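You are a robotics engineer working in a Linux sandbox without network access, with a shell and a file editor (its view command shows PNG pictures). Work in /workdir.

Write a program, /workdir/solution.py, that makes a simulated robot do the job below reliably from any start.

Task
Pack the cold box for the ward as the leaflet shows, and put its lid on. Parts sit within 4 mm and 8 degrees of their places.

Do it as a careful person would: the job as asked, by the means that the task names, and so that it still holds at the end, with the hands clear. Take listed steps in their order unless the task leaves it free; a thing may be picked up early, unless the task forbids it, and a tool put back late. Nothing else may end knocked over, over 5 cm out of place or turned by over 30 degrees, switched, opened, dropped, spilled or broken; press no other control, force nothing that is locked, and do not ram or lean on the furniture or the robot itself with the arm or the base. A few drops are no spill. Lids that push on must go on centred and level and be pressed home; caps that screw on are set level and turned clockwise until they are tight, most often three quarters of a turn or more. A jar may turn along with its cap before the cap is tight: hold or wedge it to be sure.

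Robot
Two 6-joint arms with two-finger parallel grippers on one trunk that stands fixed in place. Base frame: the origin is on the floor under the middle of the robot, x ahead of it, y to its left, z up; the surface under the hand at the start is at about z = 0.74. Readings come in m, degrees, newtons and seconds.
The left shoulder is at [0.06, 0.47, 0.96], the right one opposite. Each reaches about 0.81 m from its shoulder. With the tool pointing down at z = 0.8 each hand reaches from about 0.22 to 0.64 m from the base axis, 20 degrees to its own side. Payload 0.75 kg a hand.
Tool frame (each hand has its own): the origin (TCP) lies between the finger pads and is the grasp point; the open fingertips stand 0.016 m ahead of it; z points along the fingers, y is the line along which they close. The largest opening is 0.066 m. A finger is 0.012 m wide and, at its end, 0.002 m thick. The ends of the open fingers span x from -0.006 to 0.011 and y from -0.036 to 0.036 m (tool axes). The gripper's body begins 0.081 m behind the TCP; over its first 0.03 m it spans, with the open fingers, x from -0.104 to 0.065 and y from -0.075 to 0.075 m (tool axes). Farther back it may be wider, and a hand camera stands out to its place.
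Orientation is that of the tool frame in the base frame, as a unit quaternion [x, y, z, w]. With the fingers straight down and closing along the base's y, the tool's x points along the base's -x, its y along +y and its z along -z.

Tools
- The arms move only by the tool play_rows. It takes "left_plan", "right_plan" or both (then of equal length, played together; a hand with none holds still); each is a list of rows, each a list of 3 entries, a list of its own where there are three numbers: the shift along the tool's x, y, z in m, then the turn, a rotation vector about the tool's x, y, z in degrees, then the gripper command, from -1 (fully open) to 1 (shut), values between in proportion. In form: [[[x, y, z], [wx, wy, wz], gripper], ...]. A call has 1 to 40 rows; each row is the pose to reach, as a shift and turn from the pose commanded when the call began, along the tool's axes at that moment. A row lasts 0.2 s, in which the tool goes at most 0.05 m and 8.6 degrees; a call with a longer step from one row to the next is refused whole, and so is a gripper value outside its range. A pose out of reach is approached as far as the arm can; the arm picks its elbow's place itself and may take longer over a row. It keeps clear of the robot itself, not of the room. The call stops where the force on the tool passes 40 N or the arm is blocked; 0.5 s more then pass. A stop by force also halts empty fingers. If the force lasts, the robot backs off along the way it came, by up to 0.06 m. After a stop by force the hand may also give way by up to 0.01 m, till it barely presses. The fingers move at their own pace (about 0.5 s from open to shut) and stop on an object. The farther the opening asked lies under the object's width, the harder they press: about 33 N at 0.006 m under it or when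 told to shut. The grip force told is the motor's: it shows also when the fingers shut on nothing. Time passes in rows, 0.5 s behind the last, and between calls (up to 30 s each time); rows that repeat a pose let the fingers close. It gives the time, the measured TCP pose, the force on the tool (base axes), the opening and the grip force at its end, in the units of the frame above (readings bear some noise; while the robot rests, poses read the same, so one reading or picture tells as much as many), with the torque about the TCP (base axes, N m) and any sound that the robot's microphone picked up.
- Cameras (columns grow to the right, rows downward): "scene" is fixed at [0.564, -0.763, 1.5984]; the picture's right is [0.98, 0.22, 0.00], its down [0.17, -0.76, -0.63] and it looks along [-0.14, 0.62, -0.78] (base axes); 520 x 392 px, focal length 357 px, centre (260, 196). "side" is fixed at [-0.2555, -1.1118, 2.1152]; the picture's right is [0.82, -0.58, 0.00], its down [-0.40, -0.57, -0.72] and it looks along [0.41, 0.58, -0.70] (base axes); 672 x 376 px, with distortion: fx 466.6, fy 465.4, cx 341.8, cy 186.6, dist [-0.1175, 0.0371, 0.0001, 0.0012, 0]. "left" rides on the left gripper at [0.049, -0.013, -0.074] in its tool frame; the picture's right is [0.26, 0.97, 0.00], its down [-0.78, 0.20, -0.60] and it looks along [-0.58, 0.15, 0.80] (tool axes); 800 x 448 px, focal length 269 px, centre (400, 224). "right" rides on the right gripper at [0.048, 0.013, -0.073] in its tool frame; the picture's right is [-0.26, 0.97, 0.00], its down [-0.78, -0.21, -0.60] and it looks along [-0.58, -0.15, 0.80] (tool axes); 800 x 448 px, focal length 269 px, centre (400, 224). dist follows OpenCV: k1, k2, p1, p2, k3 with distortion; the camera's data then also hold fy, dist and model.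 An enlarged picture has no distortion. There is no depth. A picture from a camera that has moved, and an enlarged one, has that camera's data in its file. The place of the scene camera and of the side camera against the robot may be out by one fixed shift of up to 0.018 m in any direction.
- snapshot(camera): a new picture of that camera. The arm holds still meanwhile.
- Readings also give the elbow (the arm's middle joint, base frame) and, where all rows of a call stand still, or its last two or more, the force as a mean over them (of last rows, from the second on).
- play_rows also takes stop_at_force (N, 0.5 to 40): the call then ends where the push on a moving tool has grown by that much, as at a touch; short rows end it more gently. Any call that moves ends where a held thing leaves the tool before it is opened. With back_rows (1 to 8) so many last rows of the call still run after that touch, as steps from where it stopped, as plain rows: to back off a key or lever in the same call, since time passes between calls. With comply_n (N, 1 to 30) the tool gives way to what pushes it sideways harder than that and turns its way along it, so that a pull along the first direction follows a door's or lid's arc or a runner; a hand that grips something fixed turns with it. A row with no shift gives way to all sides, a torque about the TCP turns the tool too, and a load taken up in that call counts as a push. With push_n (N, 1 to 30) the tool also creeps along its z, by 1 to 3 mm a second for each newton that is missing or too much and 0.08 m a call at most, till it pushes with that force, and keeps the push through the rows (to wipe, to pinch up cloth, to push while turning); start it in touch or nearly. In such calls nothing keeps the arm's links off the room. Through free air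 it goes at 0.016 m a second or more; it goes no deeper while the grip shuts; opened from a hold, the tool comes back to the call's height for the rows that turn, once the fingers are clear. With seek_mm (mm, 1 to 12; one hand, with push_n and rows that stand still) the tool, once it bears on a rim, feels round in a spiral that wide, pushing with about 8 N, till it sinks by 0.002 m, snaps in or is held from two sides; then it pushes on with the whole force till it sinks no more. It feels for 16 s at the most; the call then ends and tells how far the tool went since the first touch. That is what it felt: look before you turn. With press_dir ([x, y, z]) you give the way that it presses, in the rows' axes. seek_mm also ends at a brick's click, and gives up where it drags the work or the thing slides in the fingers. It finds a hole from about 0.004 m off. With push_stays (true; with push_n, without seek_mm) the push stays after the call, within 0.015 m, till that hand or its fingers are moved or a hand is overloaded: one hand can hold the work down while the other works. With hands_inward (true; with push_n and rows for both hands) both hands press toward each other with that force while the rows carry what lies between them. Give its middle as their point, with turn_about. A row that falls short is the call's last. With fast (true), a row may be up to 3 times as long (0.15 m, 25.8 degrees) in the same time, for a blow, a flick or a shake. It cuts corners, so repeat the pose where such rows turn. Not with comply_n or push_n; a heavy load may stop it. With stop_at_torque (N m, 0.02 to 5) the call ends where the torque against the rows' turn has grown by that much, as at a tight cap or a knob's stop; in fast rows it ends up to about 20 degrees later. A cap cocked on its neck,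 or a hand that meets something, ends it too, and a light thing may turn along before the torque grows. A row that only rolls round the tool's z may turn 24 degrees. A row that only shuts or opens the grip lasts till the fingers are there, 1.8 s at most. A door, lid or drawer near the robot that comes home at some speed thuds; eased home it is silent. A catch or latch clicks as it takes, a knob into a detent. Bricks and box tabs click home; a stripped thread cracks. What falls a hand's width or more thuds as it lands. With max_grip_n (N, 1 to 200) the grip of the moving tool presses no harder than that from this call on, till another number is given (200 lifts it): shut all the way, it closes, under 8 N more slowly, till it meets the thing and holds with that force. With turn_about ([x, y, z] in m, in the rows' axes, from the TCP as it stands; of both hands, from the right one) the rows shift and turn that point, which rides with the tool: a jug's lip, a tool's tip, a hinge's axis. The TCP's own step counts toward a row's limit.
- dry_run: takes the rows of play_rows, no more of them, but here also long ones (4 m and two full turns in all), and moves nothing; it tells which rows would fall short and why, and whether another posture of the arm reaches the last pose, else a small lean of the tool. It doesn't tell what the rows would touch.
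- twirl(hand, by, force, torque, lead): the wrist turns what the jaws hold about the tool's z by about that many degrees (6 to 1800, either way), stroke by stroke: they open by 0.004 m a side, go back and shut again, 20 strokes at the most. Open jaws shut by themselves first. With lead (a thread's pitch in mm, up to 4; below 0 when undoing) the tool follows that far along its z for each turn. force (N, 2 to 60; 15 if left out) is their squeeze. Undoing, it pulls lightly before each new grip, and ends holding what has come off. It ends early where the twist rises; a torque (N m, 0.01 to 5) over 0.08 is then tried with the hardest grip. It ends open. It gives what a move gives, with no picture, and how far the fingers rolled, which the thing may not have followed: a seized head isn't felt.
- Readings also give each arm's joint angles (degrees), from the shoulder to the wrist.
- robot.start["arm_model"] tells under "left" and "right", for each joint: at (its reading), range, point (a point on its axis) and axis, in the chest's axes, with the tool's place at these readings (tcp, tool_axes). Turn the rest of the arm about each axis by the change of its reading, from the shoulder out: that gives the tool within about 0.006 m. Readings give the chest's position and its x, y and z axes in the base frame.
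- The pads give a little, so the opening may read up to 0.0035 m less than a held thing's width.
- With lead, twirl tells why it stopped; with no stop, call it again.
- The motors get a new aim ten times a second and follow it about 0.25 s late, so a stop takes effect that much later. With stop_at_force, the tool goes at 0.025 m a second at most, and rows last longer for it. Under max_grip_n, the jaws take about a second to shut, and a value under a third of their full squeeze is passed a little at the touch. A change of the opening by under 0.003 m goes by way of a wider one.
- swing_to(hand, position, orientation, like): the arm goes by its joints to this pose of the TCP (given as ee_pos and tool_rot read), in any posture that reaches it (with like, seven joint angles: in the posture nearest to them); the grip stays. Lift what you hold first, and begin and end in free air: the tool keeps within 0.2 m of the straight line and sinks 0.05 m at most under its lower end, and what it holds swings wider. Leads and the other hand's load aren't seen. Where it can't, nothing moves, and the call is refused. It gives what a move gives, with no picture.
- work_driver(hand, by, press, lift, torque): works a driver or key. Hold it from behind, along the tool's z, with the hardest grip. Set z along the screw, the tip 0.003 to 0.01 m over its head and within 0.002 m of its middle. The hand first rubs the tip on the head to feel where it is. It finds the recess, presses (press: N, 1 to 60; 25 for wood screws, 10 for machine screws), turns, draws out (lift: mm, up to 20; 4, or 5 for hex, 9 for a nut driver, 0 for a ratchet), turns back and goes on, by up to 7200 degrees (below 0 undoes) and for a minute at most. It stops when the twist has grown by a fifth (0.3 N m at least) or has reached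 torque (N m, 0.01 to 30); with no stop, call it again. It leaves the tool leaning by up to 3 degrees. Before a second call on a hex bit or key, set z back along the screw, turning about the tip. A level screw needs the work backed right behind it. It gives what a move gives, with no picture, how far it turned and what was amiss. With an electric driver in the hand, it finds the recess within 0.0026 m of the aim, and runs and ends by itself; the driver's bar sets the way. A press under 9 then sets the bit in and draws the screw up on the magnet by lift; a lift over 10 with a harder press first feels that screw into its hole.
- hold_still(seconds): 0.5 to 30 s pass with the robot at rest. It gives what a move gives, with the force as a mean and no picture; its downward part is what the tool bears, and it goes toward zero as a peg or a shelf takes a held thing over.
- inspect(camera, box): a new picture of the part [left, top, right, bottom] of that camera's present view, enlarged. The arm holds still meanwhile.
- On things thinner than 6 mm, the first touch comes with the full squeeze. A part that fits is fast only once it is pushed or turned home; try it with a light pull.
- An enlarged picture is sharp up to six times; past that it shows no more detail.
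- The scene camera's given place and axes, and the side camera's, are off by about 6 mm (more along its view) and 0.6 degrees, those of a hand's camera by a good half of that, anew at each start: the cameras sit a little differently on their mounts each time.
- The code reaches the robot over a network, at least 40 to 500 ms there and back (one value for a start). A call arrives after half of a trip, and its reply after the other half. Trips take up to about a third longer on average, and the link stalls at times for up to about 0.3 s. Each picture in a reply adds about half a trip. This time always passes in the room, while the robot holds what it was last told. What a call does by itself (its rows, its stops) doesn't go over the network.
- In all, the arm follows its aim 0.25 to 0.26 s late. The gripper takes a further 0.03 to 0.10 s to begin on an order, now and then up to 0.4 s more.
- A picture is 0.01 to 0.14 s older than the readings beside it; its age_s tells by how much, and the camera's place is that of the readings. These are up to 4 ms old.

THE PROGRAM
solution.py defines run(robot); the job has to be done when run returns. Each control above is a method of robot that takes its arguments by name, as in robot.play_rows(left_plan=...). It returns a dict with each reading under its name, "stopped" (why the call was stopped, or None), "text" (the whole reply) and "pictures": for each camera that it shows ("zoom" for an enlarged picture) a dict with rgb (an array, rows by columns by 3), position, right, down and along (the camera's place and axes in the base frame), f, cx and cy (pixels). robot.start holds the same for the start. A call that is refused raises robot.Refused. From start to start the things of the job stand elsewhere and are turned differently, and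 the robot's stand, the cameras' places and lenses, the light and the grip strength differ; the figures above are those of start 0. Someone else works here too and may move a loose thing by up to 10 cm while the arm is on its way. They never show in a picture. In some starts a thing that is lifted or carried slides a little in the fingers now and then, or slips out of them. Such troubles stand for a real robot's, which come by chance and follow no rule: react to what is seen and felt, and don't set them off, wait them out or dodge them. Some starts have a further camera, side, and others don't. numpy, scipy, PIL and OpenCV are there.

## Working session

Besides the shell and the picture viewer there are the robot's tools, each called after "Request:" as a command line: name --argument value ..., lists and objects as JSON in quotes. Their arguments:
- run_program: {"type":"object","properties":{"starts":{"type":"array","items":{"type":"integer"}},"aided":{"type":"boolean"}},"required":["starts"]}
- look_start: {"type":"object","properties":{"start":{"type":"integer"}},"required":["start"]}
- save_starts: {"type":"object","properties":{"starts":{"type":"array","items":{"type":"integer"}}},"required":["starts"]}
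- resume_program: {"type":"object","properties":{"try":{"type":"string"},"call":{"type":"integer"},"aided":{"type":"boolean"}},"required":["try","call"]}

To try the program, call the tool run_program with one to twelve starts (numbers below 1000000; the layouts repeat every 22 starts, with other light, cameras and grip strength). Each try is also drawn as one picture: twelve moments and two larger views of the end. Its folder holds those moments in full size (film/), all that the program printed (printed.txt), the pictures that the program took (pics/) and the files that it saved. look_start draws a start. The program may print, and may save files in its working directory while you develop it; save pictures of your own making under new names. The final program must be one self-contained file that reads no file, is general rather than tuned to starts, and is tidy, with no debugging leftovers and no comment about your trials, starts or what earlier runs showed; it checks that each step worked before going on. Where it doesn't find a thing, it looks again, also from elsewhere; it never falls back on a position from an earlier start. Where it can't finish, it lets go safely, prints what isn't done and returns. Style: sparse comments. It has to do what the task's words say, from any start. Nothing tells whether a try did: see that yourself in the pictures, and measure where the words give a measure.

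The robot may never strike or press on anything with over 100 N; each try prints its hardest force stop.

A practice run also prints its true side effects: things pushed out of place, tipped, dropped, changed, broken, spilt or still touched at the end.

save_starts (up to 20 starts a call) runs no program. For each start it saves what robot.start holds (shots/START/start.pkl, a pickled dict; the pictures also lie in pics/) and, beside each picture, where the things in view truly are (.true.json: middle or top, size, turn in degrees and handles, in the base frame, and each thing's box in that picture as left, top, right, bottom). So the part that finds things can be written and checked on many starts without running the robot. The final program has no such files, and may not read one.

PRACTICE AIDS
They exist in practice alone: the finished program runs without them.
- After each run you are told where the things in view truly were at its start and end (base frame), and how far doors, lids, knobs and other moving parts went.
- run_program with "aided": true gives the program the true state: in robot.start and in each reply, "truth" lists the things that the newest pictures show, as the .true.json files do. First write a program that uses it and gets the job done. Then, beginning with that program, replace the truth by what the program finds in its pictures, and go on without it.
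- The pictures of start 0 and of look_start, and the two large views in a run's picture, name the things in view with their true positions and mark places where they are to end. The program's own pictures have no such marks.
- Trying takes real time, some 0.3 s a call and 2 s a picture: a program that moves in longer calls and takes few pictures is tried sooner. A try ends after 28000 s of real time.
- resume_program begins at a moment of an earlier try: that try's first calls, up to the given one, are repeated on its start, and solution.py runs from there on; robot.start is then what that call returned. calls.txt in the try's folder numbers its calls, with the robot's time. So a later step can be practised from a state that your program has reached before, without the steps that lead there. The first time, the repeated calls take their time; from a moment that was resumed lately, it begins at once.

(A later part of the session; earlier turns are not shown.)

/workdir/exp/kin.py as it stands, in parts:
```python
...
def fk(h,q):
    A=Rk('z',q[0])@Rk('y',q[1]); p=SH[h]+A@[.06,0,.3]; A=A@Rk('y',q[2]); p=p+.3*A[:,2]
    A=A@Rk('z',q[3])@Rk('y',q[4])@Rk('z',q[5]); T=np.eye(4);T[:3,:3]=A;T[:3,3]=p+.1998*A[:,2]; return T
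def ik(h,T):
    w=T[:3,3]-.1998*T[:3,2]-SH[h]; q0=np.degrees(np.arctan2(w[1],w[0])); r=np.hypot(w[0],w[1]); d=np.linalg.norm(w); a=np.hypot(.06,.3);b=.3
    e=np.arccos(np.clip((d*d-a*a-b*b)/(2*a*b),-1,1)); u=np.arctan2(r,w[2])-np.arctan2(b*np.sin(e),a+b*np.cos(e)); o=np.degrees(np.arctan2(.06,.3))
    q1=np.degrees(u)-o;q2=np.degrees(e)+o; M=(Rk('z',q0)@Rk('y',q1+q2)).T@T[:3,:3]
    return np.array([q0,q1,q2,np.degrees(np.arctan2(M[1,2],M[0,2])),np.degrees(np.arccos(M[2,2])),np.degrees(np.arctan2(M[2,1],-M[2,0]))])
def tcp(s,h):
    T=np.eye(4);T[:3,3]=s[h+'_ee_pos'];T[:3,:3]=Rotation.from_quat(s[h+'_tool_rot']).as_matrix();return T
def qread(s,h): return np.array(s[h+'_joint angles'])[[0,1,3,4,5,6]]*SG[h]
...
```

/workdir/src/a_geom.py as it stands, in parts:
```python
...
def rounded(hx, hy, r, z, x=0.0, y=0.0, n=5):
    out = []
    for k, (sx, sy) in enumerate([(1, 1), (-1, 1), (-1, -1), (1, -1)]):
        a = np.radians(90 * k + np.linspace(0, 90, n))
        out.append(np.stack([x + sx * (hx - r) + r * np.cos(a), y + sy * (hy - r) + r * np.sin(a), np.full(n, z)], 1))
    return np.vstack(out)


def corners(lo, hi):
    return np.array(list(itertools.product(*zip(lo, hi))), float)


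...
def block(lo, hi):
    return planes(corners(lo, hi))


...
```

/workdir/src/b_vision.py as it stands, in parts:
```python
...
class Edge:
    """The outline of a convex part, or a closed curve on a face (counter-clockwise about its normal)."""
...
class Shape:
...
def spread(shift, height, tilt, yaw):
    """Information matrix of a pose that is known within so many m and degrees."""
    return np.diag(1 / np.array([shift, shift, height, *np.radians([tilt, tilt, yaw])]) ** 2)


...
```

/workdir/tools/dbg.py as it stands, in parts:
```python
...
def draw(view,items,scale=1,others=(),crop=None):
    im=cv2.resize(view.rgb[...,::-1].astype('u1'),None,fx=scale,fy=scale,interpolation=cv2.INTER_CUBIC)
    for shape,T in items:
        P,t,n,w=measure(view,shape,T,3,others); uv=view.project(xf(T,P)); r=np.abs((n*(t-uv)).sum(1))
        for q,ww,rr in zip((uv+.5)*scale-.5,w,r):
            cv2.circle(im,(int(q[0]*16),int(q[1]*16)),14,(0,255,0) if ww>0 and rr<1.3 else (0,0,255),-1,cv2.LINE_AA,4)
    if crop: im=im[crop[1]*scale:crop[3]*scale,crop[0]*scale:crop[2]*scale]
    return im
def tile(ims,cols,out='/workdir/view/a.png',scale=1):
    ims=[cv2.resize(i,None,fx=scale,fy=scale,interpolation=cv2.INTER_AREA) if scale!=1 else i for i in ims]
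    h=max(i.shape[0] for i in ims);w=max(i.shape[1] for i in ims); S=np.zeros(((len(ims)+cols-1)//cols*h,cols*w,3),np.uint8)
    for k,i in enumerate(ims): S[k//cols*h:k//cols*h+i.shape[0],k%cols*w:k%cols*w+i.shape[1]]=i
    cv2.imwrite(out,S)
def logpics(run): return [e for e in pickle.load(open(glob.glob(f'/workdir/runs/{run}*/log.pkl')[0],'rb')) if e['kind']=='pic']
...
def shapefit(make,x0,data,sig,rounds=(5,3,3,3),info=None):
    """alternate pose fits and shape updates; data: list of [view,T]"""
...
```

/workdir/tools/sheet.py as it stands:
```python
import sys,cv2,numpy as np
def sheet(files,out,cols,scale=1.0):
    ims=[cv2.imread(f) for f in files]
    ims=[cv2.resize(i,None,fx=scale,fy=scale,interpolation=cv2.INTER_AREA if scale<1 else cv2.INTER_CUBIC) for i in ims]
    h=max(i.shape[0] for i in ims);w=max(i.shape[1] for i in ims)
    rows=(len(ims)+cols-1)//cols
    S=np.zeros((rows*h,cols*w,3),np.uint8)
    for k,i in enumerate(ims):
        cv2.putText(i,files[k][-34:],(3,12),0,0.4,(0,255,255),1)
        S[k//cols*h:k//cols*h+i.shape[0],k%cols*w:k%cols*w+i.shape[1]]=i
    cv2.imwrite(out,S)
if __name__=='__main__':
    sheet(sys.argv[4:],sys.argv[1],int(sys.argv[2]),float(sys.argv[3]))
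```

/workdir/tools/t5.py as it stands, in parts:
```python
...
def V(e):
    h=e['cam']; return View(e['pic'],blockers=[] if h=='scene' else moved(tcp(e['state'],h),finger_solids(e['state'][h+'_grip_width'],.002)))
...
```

```bash
cd /workdir; cat > tools/t7.py <<'EOF'
exec(open('exp/kin.py').read())
import glob
np.set_printoptions(precision=2,suppress=True,linewidth=170)
L=pickle.load(open(sorted(glob.glob('runs/*/log.pkl'))[-1],'rb'))
for e in L:
    if e['tag']=='back': continue
    h=e['h'];r=e['r'];q=qread(r,h);qi=ik(h,tcp(r,h));c=e['qs'][-1]
    print(e['tag'].ljust(6),'%5.1f'%r['t'],'read',qi-L[0]['qs'][0],'c-r',c-qi,'dp',(tcp(r,h)-fk(h,c))[:3,3]*1e3)
EOF
python3 tools/t7.py
```

```text
swing    1.5 read [-0.33  0.28  1.26  0.09 -0.21 -0.31] c-r [ 0.33 -0.28 -1.26 -0.09  0.21  0.31] dp [-4.6  1.5 -8.9]
tiny0    2.4 read [-0.25  0.29  1.22  0.05 -0.33 -0.08] c-r [ 0.33 -0.29 -1.22 -0.05  0.33  0.08] dp [-4.32  0.95 -8.8 ]
tiny0    3.3 read [-0.22  0.31  1.16  0.05 -0.3  -0.04] c-r [ 0.38 -0.31 -1.16 -0.05  0.3   0.04] dp [-4.53  0.6  -8.7 ]
tiny0    4.2 read [-0.24  0.56  0.84  0.15  0.09 -0.18] c-r [ 0.48 -0.56 -0.84 -0.15 -0.09  0.18] dp [-4.95  0.26 -9.1 ]
tiny0    5.2 read [-0.1   0.61  0.68  0.15  0.2  -0.08] c-r [ 0.42 -0.61 -0.68 -0.15 -0.2   0.08] dp [-4.36  0.41 -8.7 ]
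tiny0    6.3 read [ 0.03  0.66  0.63  0.1   0.29 -0.05] c-r [ 0.37 -0.66 -0.63 -0.1  -0.29  0.05] dp [-4.28  0.66 -8.9 ]
tiny0    7.2 read [ 0.1   0.62  0.7   0.15  0.16 -0.09] c-r [ 0.38 -0.62 -0.7  -0.15 -0.16  0.09] dp [-4.09  0.61 -8.9 ]
tiny0    8.1 read [ 0.11  0.63  0.68  0.15  0.17 -0.08] c-r [ 0.45 -0.63 -0.68 -0.15 -0.17  0.08] dp [-4.5   0.15 -8.9 ]
tiny0    9.1 read [ 0.19  0.61  0.75  0.15  0.12 -0.01] c-r [ 0.45 -0.61 -0.75 -0.15 -0.12  0.01] dp [-4.61  0.2  -9.1 ]
tiny0   10.0 read [ 0.38  0.6   0.71  0.05 -0.13  0.05] c-r [ 0.34 -0.6  -0.71 -0.05  0.13 -0.05] dp [-3.42 -0.15 -8.8 ]
tiny0   10.9 read [ 0.48  0.7   0.58 -0.1  -0.05  0.05] c-r [ 0.32 -0.7  -0.58  0.1   0.05 -0.05] dp [-3.53 -0.6  -9.  ]
tiny0   11.8 read [ 0.53  0.68  0.61 -0.15  0.04  0.11] c-r [ 0.35 -0.68 -0.61  0.15 -0.04 -0.11] dp [-4.14 -0.56 -9.  ]
tiny0   12.8 read [ 0.71  0.64  0.76 -0.15 -0.07  0.14] c-r [ 0.25 -0.64 -0.76  0.15  0.07 -0.14] dp [-3.65  0.19 -9.4 ]
tiny0   13.7 read [ 0.74  0.65  0.74 -0.15 -0.06  0.16] c-r [ 0.3  -0.65 -0.74  0.15  0.06 -0.16] dp [-3.96 -0.17 -9.4 ]
tiny0   14.6 read [ 0.86  0.64  0.75 -0.15 -0.05  0.07] c-r [ 0.26 -0.64 -0.75  0.15  0.05 -0.07] dp [-3.77  0.07 -9.3 ]
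tiny2   15.6 read [ 0.88  0.66  0.73 -0.09  0.1   0.09] c-r [ 0.24 -0.66 -0.81  0.09 -0.1  -0.09] dp [-3.98  0.9  -9.82]
tiny2   16.5 read [ 0.9   0.65  0.72 -0.09  0.11  0.1 ] c-r [ 0.22 -0.65 -0.88  0.09 -0.11 -0.1 ] dp [ -4.08   1.23 -10.14]
tiny2   17.4 read [ 0.89  0.65  0.73  0.01 -0.09  0.09] c-r [ 0.23 -0.65 -0.97 -0.01  0.09 -0.09] dp [ -3.59   1.16 -10.56]
tiny2   18.4 read [ 0.9   0.68  0.66  0.01 -0.06 -0.06] c-r [ 0.22 -0.68 -0.98 -0.01  0.06  0.06] dp [ -3.69   1.28 -10.88]
tiny2   19.3 read [ 0.9   0.68  0.66  0.01 -0.06 -0.06] c-r [ 0.22 -0.68 -1.06 -0.01  0.06  0.06] dp [ -3.89   1.51 -11.3 ]
tiny2   20.3 read [ 0.93  0.65  0.63 -0.04  0.1  -0.02] c-r [ 0.19 -0.65 -1.11  0.04 -0.1   0.02] dp [ -4.3    2.14 -11.32]
tiny2   21.2 read [ 0.89  0.62  0.42  0.06  0.13 -0.06] c-r [ 0.23 -0.62 -0.98 -0.06 -0.13  0.06] dp [ -4.     1.86 -10.44]
tiny2   22.2 read [ 0.92  0.8  -0.19  0.06  0.57 -0.03] c-r [ 0.2  -0.8  -0.45 -0.06 -0.57  0.03] dp [-3.4   1.59 -9.16]
tiny2   23.1 read [ 0.94  0.87 -0.34  0.06  0.13 -0.02] c-r [ 0.18 -0.87 -0.38 -0.06 -0.13  0.02] dp [-2.1   0.31 -9.48]
tiny2   24.0 read [ 0.96  0.87 -0.32  0.06  0.11  0.  ] c-r [ 0.16 -0.87 -0.48 -0.06 -0.11 -0.  ] dp [ -2.21   0.64 -10.  ]
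tiny2   24.9 read [ 0.96  0.82 -0.24  0.06  0.08  0.01] c-r [ 0.16 -0.82 -0.64 -0.06 -0.08 -0.01] dp [ -2.51   1.06 -10.42]
tiny2   25.9 read [ 1.01  0.7  -0.08  0.01  0.14  0.06] c-r [ 0.11 -0.7  -0.88 -0.01 -0.14 -0.06] dp [ -3.11   2.08 -10.65]
tiny2   26.8 read [ 1.02  0.72 -0.12  0.01  0.17  0.07] c-r [ 0.1  -0.72 -0.92 -0.01 -0.17 -0.07] dp [ -3.21   2.31 -10.97]
tiny2   27.8 read [ 0.99  0.77 -0.11  0.05 -0.5   0.04] c-r [ 0.13 -0.77 -1.01 -0.05  0.5  -0.04] dp [ -1.91   0.73 -11.89]
fast    29.8 read [ 1.16  0.1   0.56 -0.26 -0.4  -0.28] c-r [-0.04 -0.1  -1.68  0.26  0.4   0.28] dp [-3.71  3.33 -9.69]
fast    32.0 read [ 1.14  0.06  0.67 -0.31 -0.63 -0.15] c-r [-0.02 -0.06 -1.79  0.31  0.63  0.15] dp [-3.81  2.83 -9.89]
fast    34.1 read [ 1.13  0.48  0.18 -0.36 -0.45 -0.3 ] c-r [-0.01 -0.48 -1.3   0.36  0.45  0.3 ] dp [ -3.01   1.63 -10.89]
fast    36.1 read [ 1.13  0.3   0.05 -0.26 -0.09 -0.17] c-r [-0.01 -0.3  -1.17  0.26  0.09  0.17] dp [-3.31  2.43 -8.69]
fast    38.2 read [ 1.04  0.43 -0.3  -0.31  0.23 -0.51] c-r [ 0.08 -0.43 -0.82  0.31 -0.23  0.51] dp [-3.81  1.63 -7.99]
slow    42.0 read [ 0.92  0.38  0.07  0.05 -0.04 -0.04] c-r [ 0.2  -0.38 -1.19 -0.05  0.04  0.04] dp [-4.01  2.13 -9.49]
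slow    45.6 read [ 0.9  -0.04  0.77 -0.26 -0.73 -0.03] c-r [ 0.22  0.04 -1.89  0.26  0.73  0.03] dp [-5.21  1.63 -9.59]
slow    49.3 read [ 0.89  0.14  0.41 -0.05 -0.44 -0.05] c-r [ 0.23 -0.14 -1.53  0.05  0.44  0.05] dp [-4.41  1.73 -9.19]
slow    52.9 read [ 0.96 -0.11  0.93 -0.31 -0.97  0.04] c-r [ 0.16  0.11 -2.05  0.31  0.97 -0.04] dp [-4.81  1.73 -9.79]
slow    56.6 read [ 1.    0.48  0.22 -0.25 -0.18  0.07] c-r [ 0.12 -0.48 -1.34  0.25  0.18 -0.07] dp [ -4.31   1.93 -11.09]
dith    60.2 read [ 1.15  0.76  0.34 -0.09 -0.13  0.1 ] c-r [-0.03 -0.76 -1.46  0.09  0.13 -0.1 ] dp [ -3.31   3.63 -14.19]
dith    63.9 read [ 1.23  0.97 -0.06 -0.09  0.06  0.28] c-r [-0.11 -0.97 -1.06  0.09 -0.06 -0.28] dp [ -2.21   3.33 -13.89]
dith    67.5 read [ 1.31  0.7   0.24 -0.05 -0.32 -0.  ] c-r [-0.19 -0.7  -1.36  0.05  0.32  0.  ] dp [ -1.51   3.83 -13.09]
dith    71.2 read [ 1.16  1.25  0.01 -0.04 -0.13  0.21] c-r [-0.04 -1.25 -1.13  0.04  0.13 -0.21] dp [ -2.21   2.73 -16.59]
dith    74.9 read [ 1.38  0.51  0.69  0.11 -0.64 -0.05] c-r [-0.26 -0.51 -1.81 -0.11  0.64  0.05] dp [ -1.11   5.13 -13.89]
dith    78.6 read [ 1.2   1.1   0.14 -0.09 -0.53  0.26] c-r [-0.08 -1.1  -1.26  0.09  0.53 -0.26] dp [ -1.51   2.23 -16.09]
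dith2   83.0 read [ 1.29  0.96  0.06 -0.1  -0.55  0.2 ] c-r [-0.17 -0.96 -1.18  0.1   0.55 -0.2 ] dp [ -0.71   2.43 -14.39]
dith2   87.5 read [ 1.32  0.99  0.08  0.   -0.82  0.22] c-r [-0.2  -0.99 -1.2  -0.    0.82 -0.22] dp [  0.29   2.23 -14.79]
dith2   92.1 read [ 1.28  1.03 -0.01 -0.2  -0.09  0.09] c-r [-0.16 -1.03 -1.11  0.2   0.09 -0.09] dp [ -1.91   3.13 -14.59]
dith2   96.6 read [ 1.29  0.93  0.25 -0.1  -0.47 -0.02] c-r [-0.17 -0.93 -1.37  0.1   0.47  0.02] dp [ -1.41   3.23 -15.19]
dith2  101.0 read [ 1.27  1.01  0.1  -0.09 -0.4   0.32] c-r [-0.15 -1.01 -1.22  0.09  0.4  -0.32] dp [ -1.31   2.83 -15.09]
dith2  105.5 read [ 1.21  0.76  0.35 -0.2  -0.44  0.28] c-r [-0.09 -0.76 -1.47  0.2   0.44 -0.28] dp [ -2.51   2.93 -14.19]
```

```bash
cd /workdir; cat > tools/t8.py <<'EOF'
exec(open('exp/kin.py').read())
import glob
np.set_printoptions(precision=2,suppress=True,linewidth=170)
def jac(h,q):
    T=fk(h,q);J=[]
    for i in range(6):
        U=fk(h,q+np.eye(6)[i]*1e-3); J.append(np.r_[U[:3,3]-T[:3,3],Rotation.from_matrix(U[:3,:3]@T[:3,:3].T).as_rotvec()]/np.radians(1e-3))
    return np.array(J).T
L=pickle.load(open('runs/009_start11/log.pkl','rb'))
for h in('left','right'):
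    E=[];Tq=[]
    for e in L:
        if e['h']!=h: continue
        r=e['r'];q=qread(r,h);c=e['qs'][-1]
        tau=-jac(h,q).T@np.r_[r[h+'_contact_force'],r[h+'_wrist_torque']]; E.append(c-q);Tq.append(tau)
    E=np.array(E);Tq=np.array(Tq); print(h,q)
    for j in range(6):
        a,b=np.polyfit(E[:,j],Tq[:,j],1); print(j,'Nm/deg %.3f zero at %.2f'%(a,-b/a),'rms deg %.2f'%(np.std(Tq[:,j]-a*E[:,j]-b)/a),'tau range',np.percentile(Tq[:,j],[10,90]),'e range',np.percentile(E[:,j],[10,90]))
L=pickle.load(open('runs/010_start11/log.pkl','rb'))
for e in L[28:]:
    if e['tag']=='back': continue
    h='left';r=e['r'];q=qread(r,h);c=e['qs'][-1]
    print(e['tag'],c-q,-jac(h,q).T@np.r_[r[h+'_contact_force'],r[h+'_wrist_torque']])
EOF
python3 tools/t8.py
```

```text
left [-49.2  27.7  67.5   0.2  86.3  -4.1]
0 Nm/deg 0.552 zero at 0.04 rms deg 0.34 tau range [-0.34  0.28] e range [-0.34  0.36]
1 Nm/deg -0.435 zero at -1.92 rms deg -0.96 tau range [-0.95  0.42] e range [-2.15 -0.45]
2 Nm/deg 3.479 zero at -0.32 rms deg 0.28 tau range [-2.51  2.49] e range [-1.09  0.27]
3 Nm/deg 0.584 zero at 0.02 rms deg 0.21 tau range [-0.22  0.2 ] e range [-0.2  0.3]
4 Nm/deg -2.795 zero at -0.19 rms deg -0.48 tau range [-1.67  1.89] e range [-0.52  0.16]
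5 Nm/deg 0.217 zero at -0.03 rms deg 0.24 tau range [-0.09  0.07] e range [-0.34  0.26]
right [ 17.    4.9 101.3   1.   65.2  -3.2]
0 Nm/deg 0.533 zero at -0.04 rms deg 0.38 tau range [-0.29  0.34] e range [-0.47  0.43]
1 Nm/deg -0.486 zero at -1.47 rms deg -0.63 tau range [-0.78  0.35] e range [-1.65 -0.35]
2 Nm/deg 4.101 zero at -0.49 rms deg 0.16 tau range [-2.25  2.29] e range [-0.97  0.11]
3 Nm/deg 0.517 zero at 0.03 rms deg 0.35 tau range [-0.24  0.31] e range [-0.27  0.31]
4 Nm/deg -2.004 zero at 0.01 rms deg -0.54 tau range [-1.21  1.44] e range [-0.26  0.12]
5 Nm/deg 0.193 zero at 0.04 rms deg 0.27 tau range [-0.1  0.1] e range [-0.47  0.53]
tiny2 [ 0.18 -0.95 -0.83 -0.1   0.36 -0.04] [0.24 0.33 1.94 0.1  1.46 0.01]
fast [-0.02 -0.25 -1.53  0.3   0.26  0.16] [-0.52 -0.82 -2.35 -0.06 -1.56  0.11]
fast [-0.02 -0.15 -1.73  0.3   0.56  0.16] [-0.03 -1.13 -2.62  0.04 -1.61  0.05]
fast [-0.02 -0.55 -1.23  0.4   0.46  0.16] [-0.58 -0.82 -2.59 -0.09 -1.78  0.1 ]
fast [-0.02 -0.45 -1.03  0.3   0.06  0.06] [ 0.04 -0.81 -2.55  0.14 -1.72  0.1 ]
fast [ 0.08 -0.55 -0.63  0.3  -0.34  0.36] [-0.49 -0.74 -2.35 -0.1  -1.61  0.09]
slow [ 0.18 -0.45 -1.13  0.    0.06 -0.04] [ 0.3  -0.48 -2.43  0.15 -1.77  0.06]
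slow [ 0.28 -0.05 -1.73  0.2   0.66 -0.04] [ 0.41 -0.04 -1.85  0.26 -1.55  0.09]
slow [ 0.18 -0.25 -1.43  0.1   0.36  0.06] [-0.04 -0.45 -2.15  0.12 -1.57  0.09]
slow [ 0.18  0.05 -1.93  0.3   0.96 -0.04] [ 0.06  0.02 -1.41  0.04 -1.26  0.04]
slow [ 0.08 -0.55 -1.23  0.2   0.06 -0.04] [ 0.13 -0.33 -2.05  0.13 -1.53  0.06]
dith [-0.02 -0.85 -1.33  0.1   0.06 -0.14] [ 0.06 -0.47 -0.8   0.04 -0.48  0.06]
dith [-0.12 -1.05 -0.93  0.   -0.14 -0.24] [-0.23 -0.92 -1.65 -0.14 -0.9   0.  ]
dith [-0.12 -0.85 -1.13  0.    0.16 -0.04] [-0.12 -0.54 -1.75 -0.02 -1.18 -0.  ]
dith [-0.02 -1.35 -1.03  0.1   0.06 -0.34] [ 0.06 -1.23 -0.89  0.06 -0.09  0.03]
dith [-0.32 -0.65 -1.53 -0.1   0.46 -0.04] [-0.78 -0.91 -1.47 -0.33 -0.74 -0.1 ]
dith [-0.02 -1.15 -1.23  0.    0.56 -0.24] [0.16 0.42 1.67 0.06 1.17 0.06]
dith2 [-0.12 -1.05 -1.03  0.1   0.46 -0.24] [ 0.18 -0.29  0.03  0.01  0.22 -0.03]
dith2 [-0.22 -1.15 -1.03  0.    0.66 -0.24] [-0.13 -0.1   0.52 -0.1   0.55  0.  ]
dith2 [-0.12 -1.05 -1.03  0.2   0.06 -0.14] [ 0.29 -0.8  -1.18  0.09 -0.6   0.03]
dith2 [-0.12 -1.05 -1.23  0.1   0.46 -0.04] [-0.2  -0.63 -1.13  0.   -0.59  0.04]
dith2 [-0.12 -1.15 -1.03  0.    0.26 -0.34] [-0.14 -0.37 -0.17 -0.03  0.1  -0.  ]
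dith2 [-0.12 -0.85 -1.43  0.2   0.46 -0.24] [-0.08 -0.86 -1.65  0.03 -0.93 -0.  ]
```

```bash
cd /workdir; ls -t view | head -40; ls runs/005_start5/pics runs/004_start5/pics | head -40; cat runs/005_start5/printed.txt | head
```

```text
map.png
a.png
b.png
runs/004_start5/pics:
000_left.json
000_left.png
000_right.json
000_right.png
000_scene.json
000_scene.png
000_side.json
000_side.png
001_zoom.json
001_zoom.png
002_zoom.json
002_zoom.png
003_zoom.json
003_zoom.png
004_zoom.json
004_zoom.png
005_zoom.json
005_zoom.png
006_zoom.json
006_zoom.png
007_zoom.json
007_zoom.png
008_zoom.json
008_zoom.png
009_left.json
009_left.png

runs/005_start5/pics:
000_left.json
000_left.png
000_right.json
000_right.png
000_scene.json
000_scene.png
000_side.json
000_side.pngcat: runs/005_start5/printed.txt: No such file or directory
```

```bash
cd /workdir; ls runs/005_start5/pics | tail -20 | tr '\n' ' '; python3 tools/sheet.py view/a.png 3 0.6 runs/004_start5/pics/00[1-9]*.png runs/005_start5/pics/00[1-9]*.png runs/005_start5/pics/01*.png 2>&1 | tail -1
```

```text
000_left.json 000_left.png 000_right.json 000_right.png 000_scene.json 000_scene.png 000_side.json 000_side.png 
```

View /workdir/view/a.png

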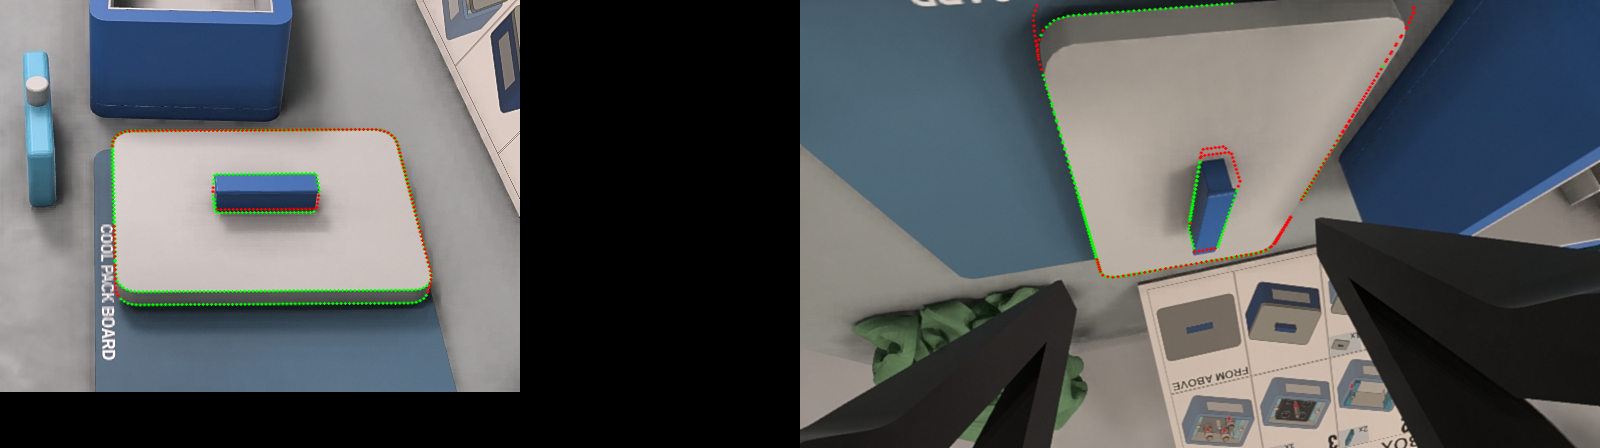

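```bash
cd /workdir; cat tools/sheet.py; ls runs/003_start5/pics runs/004_start5/pics | grep png | tr '\n' ' '; python3 tools/sheet.py view/c.png 4 0.55 runs/004_start5/pics/0[0-9][1-9]*.png
```

```text
import sys,cv2,numpy as np
def sheet(files,out,cols,scale=1.0):
    ims=[cv2.imread(f) for f in files]
    ims=[cv2.resize(i,None,fx=scale,fy=scale,interpolation=cv2.INTER_AREA if scale<1 else cv2.INTER_CUBIC) for i in ims]
    h=max(i.shape[0] for i in ims);w=max(i.shape[1] for i in ims)
    rows=(len(ims)+cols-1)//cols
    S=np.zeros((rows*h,cols*w,3),np.uint8)
    for k,i in enumerate(ims):
        cv2.putText(i,files[k][-34:],(3,12),0,0.4,(0,255,255),1)
        S[k//cols*h:k//cols*h+i.shape[0],k%cols*w:k%cols*w+i.shape[1]]=i
    cv2.imwrite(out,S)
if __name__=='__main__':
    sheet(sys.argv[4:],sys.argv[1],int(sys.argv[2]),float(sys.argv[3]))
000_left.png 000_right.png 000_scene.png 000_side.png 001_zoom.png 000_left.png 000_right.png 000_scene.png 000_side.png 001_zoom.png 002_zoom.png 003_zoom.png 004_zoom.png 005_zoom.png 006_zoom.png 007_zoom.png 008_zoom.png 009_left.png 
```

View /workdir/view/c.png

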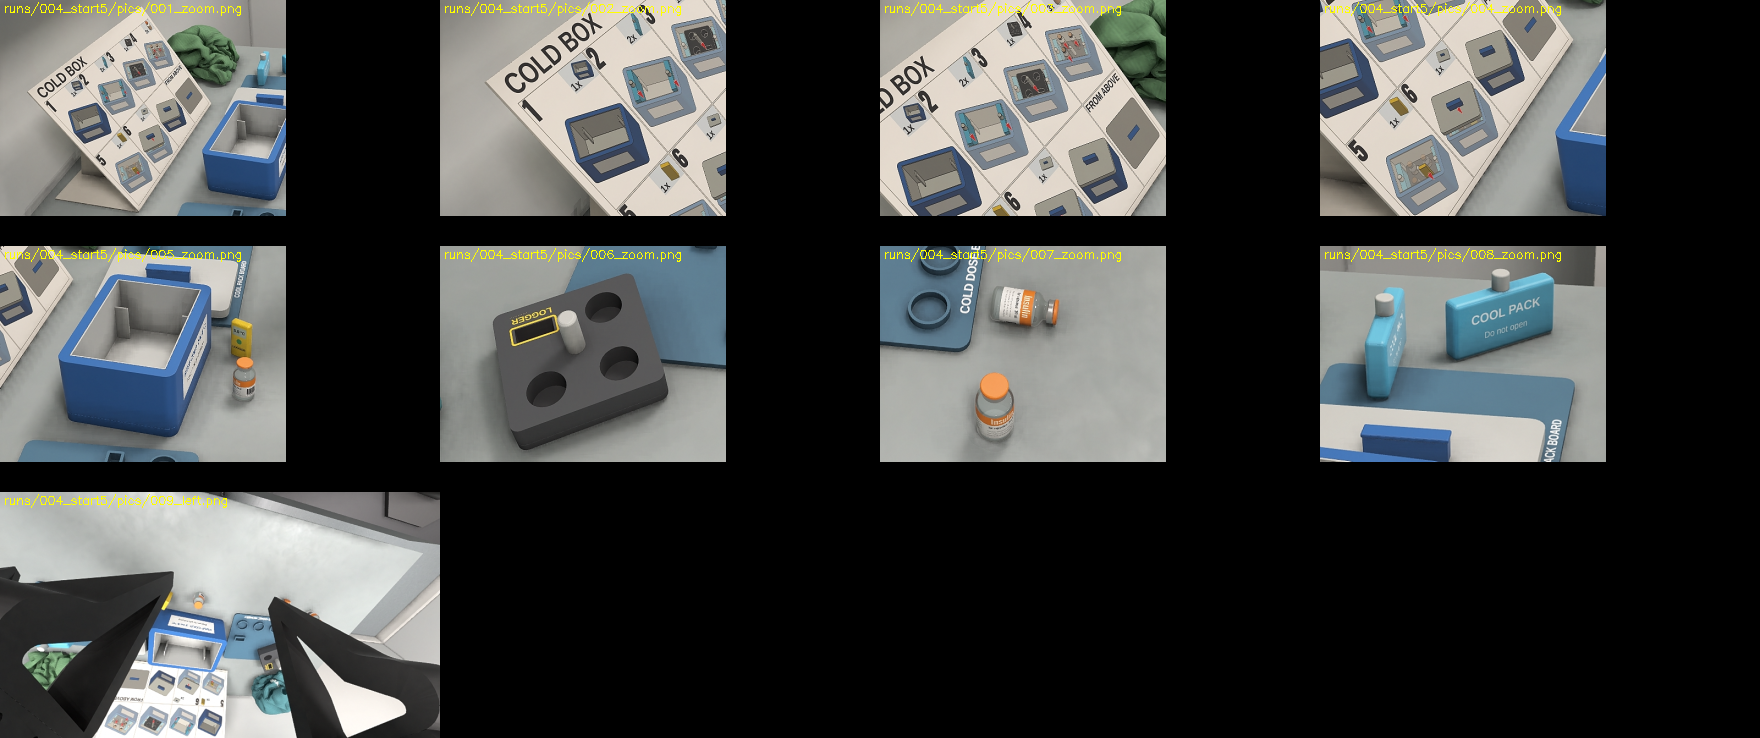

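```bash
cd /workdir; python3 - <<'EOF'
import cv2,numpy as np
a=cv2.imread('runs/004_start5/pics/004_zoom.png')[130:392,60:330]; b=cv2.imread('runs/004_start5/pics/003_zoom.png')[30:292,120:390]; c=cv2.imread('runs/004_start5/pics/005_zoom.png')[40:302,240:510]
cv2.imwrite('view/c.png',cv2.resize(np.hstack([a,b,c]),None,fx=2.2,fy=2.2,interpolation=cv2.INTER_CUBIC))
EOF
```

```text
(no output)
```

View /workdir/view/c.png

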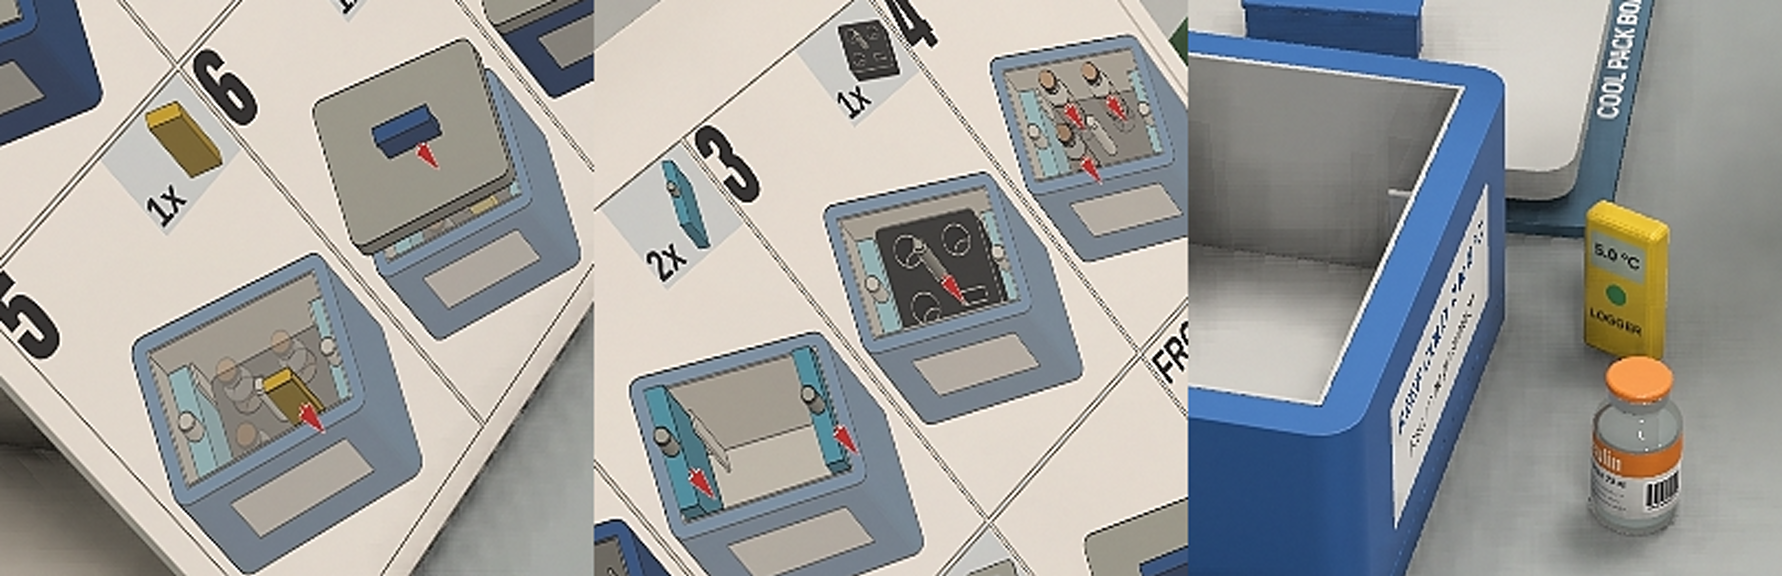

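```bash
cd /workdir; cat tools/t3.py; cat > tools/t9.py <<'EOF'
exec(open('/workdir/tools/t5.py').read().split("if __name__")[0])
P=logpics('007'); Z=[e for i,e in enumerate(P) if i%2==1][:19]; ims=[]
def lid(x):
    z0,z1,r,hx,hy,gx,gy=x
    H=np.vstack([corners((-hx,-hy,.0435),(hx,hy,.0455)),corners((-hx+.0005,-hy+.0005,.045),(hx-.0005,hy-.0005,.046)),corners((-gx,-gy,z1),(gx,gy,.04))])
    return Shape([Edge(rounded(.106,.076,r,z1),'white',None,UP,shade=1),Edge(np.vstack([rounded(.106,.076,r,z0),rounded(.106,.076,r,z1)]),'grey','board|blue|cyan'),Edge(H,'blue')],[block((-.101,-.071,z0),(.101,.071,z1)),block((-gx,-gy,z1),(gx,gy,.046))],(0,0,.03))
x0=np.array([8,22,14,35.5,8,35,7])/1e3; data=[]
for e in [Z[i] for i in (4,16,17,18)]+[P[i] for i in(32,34,36)]:
    v=V(e); best=None
    for dx in(-.02,0,.02):
      for dy in(-.02,0,.02):
        F=fit([v],lid(x0),at(.53+dx,-.219+dy,.746,0),spread(.03,.02,4,4),reaches=(40,30,20,12,8,5,3))
        if best is None or F.count>best.count: best=F
    print(best.count,best.share); data.append([v,best.T])
x=shapefit(lid,x0,data,np.array([3,3,2,2,2,2,2])/1e3,rounds=(8,5,4,3,3,3),info=spread(.02,.02,3,3))
tile([draw(v,[(lid(x),T)]) for v,T in data[1:]],3,scale=.75)
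EOF
python3 tools/t9.py
```

```text
exec(open('/workdir/tools/dbg.py').read())
from scipy.optimize import least_squares
def tip(x,w,sg):
    x0,x1,zt,yi,t,xa,xb,yb,tb,xc,xd=x; s=w/2
    P=np.array([[x0,s+yi,zt],[x1,s+yi,zt],[x0,s+yi+t,zt],[x1,s+yi+t,zt],[xa,s+yb,-.02],[xb,s+yb,-.02],[xc,s+tb,-.02],[xd,s+tb,-.02]])
    return P*[1,sg,1]
def mk(x,w):
    return Shape([Edge(tip(x,w,sg),'black') for sg in(1,-1)],[block((-.03,-.08,-.07),(.03,.08,-.012))],(0,0,0))
x0=np.array([-2,7,16,0,1.5,-15,15,3,17,-15,15])/1e3
D=[]
for s in range(0,40,2):
    st=pickle.load(open(f'shots/{s}/start.pkl','rb'))
    for h in('left','right'): D.append((st['pictures'][h],st,h))
for e in logpics('006')+logpics('007'):
    if e['cam']!='scene' and (e['state'][e['cam']+'_grip_width']<.06 or e['pic']['f']>400): D.append((e['pic'],e['state'],e['cam']))
V=[]
for p,s,h in D:
    v=View(p,inv(tcp(s,h))@camera_pose(p)); V.append([v,np.eye(4),s[h+'_grip_width'],h])
info=spread(.003,.003,.3,.3)
for it in range(3):
    for d in V: d[1]=fit([d[0]],mk(x0,d[2]),d[1],info,reaches=(20,12,8,5) if it==0 else (5,3),prior=np.eye(4)).T
    rows=[]
    for v,T,w,h in V:
        for sg,e in zip((1,-1),mk(x0,w).edges):
            P,uv,n=e.samples(v,T,4); ok=v.inside(xf(T,P))&(P[:,2]>-.012); r,sc=find_steps(v,e,uv[ok],n[ok],6 if it==0 else 4)
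            rows.append((sg,(uv[ok]+r[:,None]*n[ok])[sc>.3]))
    def res(p):
        out=[]
        for i,(v,T,w,h) in enumerate(V):
            q=p[11+6*i:17+6*i]; M=pose(q[:3],expm(q[3:]))
            for sg,pts in rows[2*i:2*i+2]:
                uv=v.project(xf(M,tip(p[:11],w,sg))); H=uv[cv2.convexHull(uv.astype('f4'),returnPoints=False).ravel()]
                d=unit(np.roll(H,-1,0)-H); n=np.stack([d[:,1],-d[:,0]],1)
                out.append(((pts[:,None]-H)*n).sum(2).max(1)*269/v.f)
            out.append(q/[.003,.003,.003,.005,.005,.005]*.5)
        return np.concatenate(out+[(p[:11]-x0)/.01])
    p=np.concatenate([x0]+[np.r_[d[1][:3,3],logm(d[1][:3,:3])] for d in V])
    from scipy.sparse import lil_matrix
    n=len(res(p)); S=lil_matrix((n,len(p))); S[:,:11]=1; k=0
    for i in range(len(V)):
        m=len(rows[2*i][1])+len(rows[2*i+1][1])+6; S[k:k+m,11+6*i:17+6*i]=1; k+=m
    s=least_squares(res,p,jac_sparsity=S,loss='soft_l1',f_scale=.4,x_scale=1e-3,max_nfev=25); x0=s.x[:11]; Q=s.x[11:].reshape(-1,6)
    for d,q in zip(V,Q): d[1]=pose(q[:3],expm(q[3:]))
    print(np.round(x0*1e3,2),np.median(np.abs(s.fun)))
print(Q[:40:2].mean(0),Q[1:40:2].mean(0),Q[:40].std(0)); print(np.c_[Q[40:,:3]*1e3,np.degrees(Q[40:,3:])].round(1))
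tile([draw(d[0],[(mk(x0,d[2]),d[1])]) for d in V[:2]+V[41:43]+V[50:52]],2)
382 0.75049115913556
277 0.760989010989011
305 0.7279236276849642
346 0.7637969094922737
239 0.7563291139240507
279 0.75
276 0.7624309392265194
[ 8.55 22.18 14.02 35.67  8.25 34.25  6.51] rms 0.31
[ 8.59 22.19 14.03 35.71  8.27 34.2   6.47] rms 0.18
[ 8.62 22.2  14.03 35.76  8.29 34.18  6.47] rms 0.16
[ 8.65 22.23 14.01 35.8   8.31 34.18  6.47] rms 0.14
[ 8.66 22.24 14.01 35.82  8.31 34.19  6.47] rms 0.13
[ 8.66 22.24 14.01 35.83  8.31 34.2   6.47] rms 0.13
sd [0.16 0.15 0.16 0.1  0.06 0.16 0.07]
```

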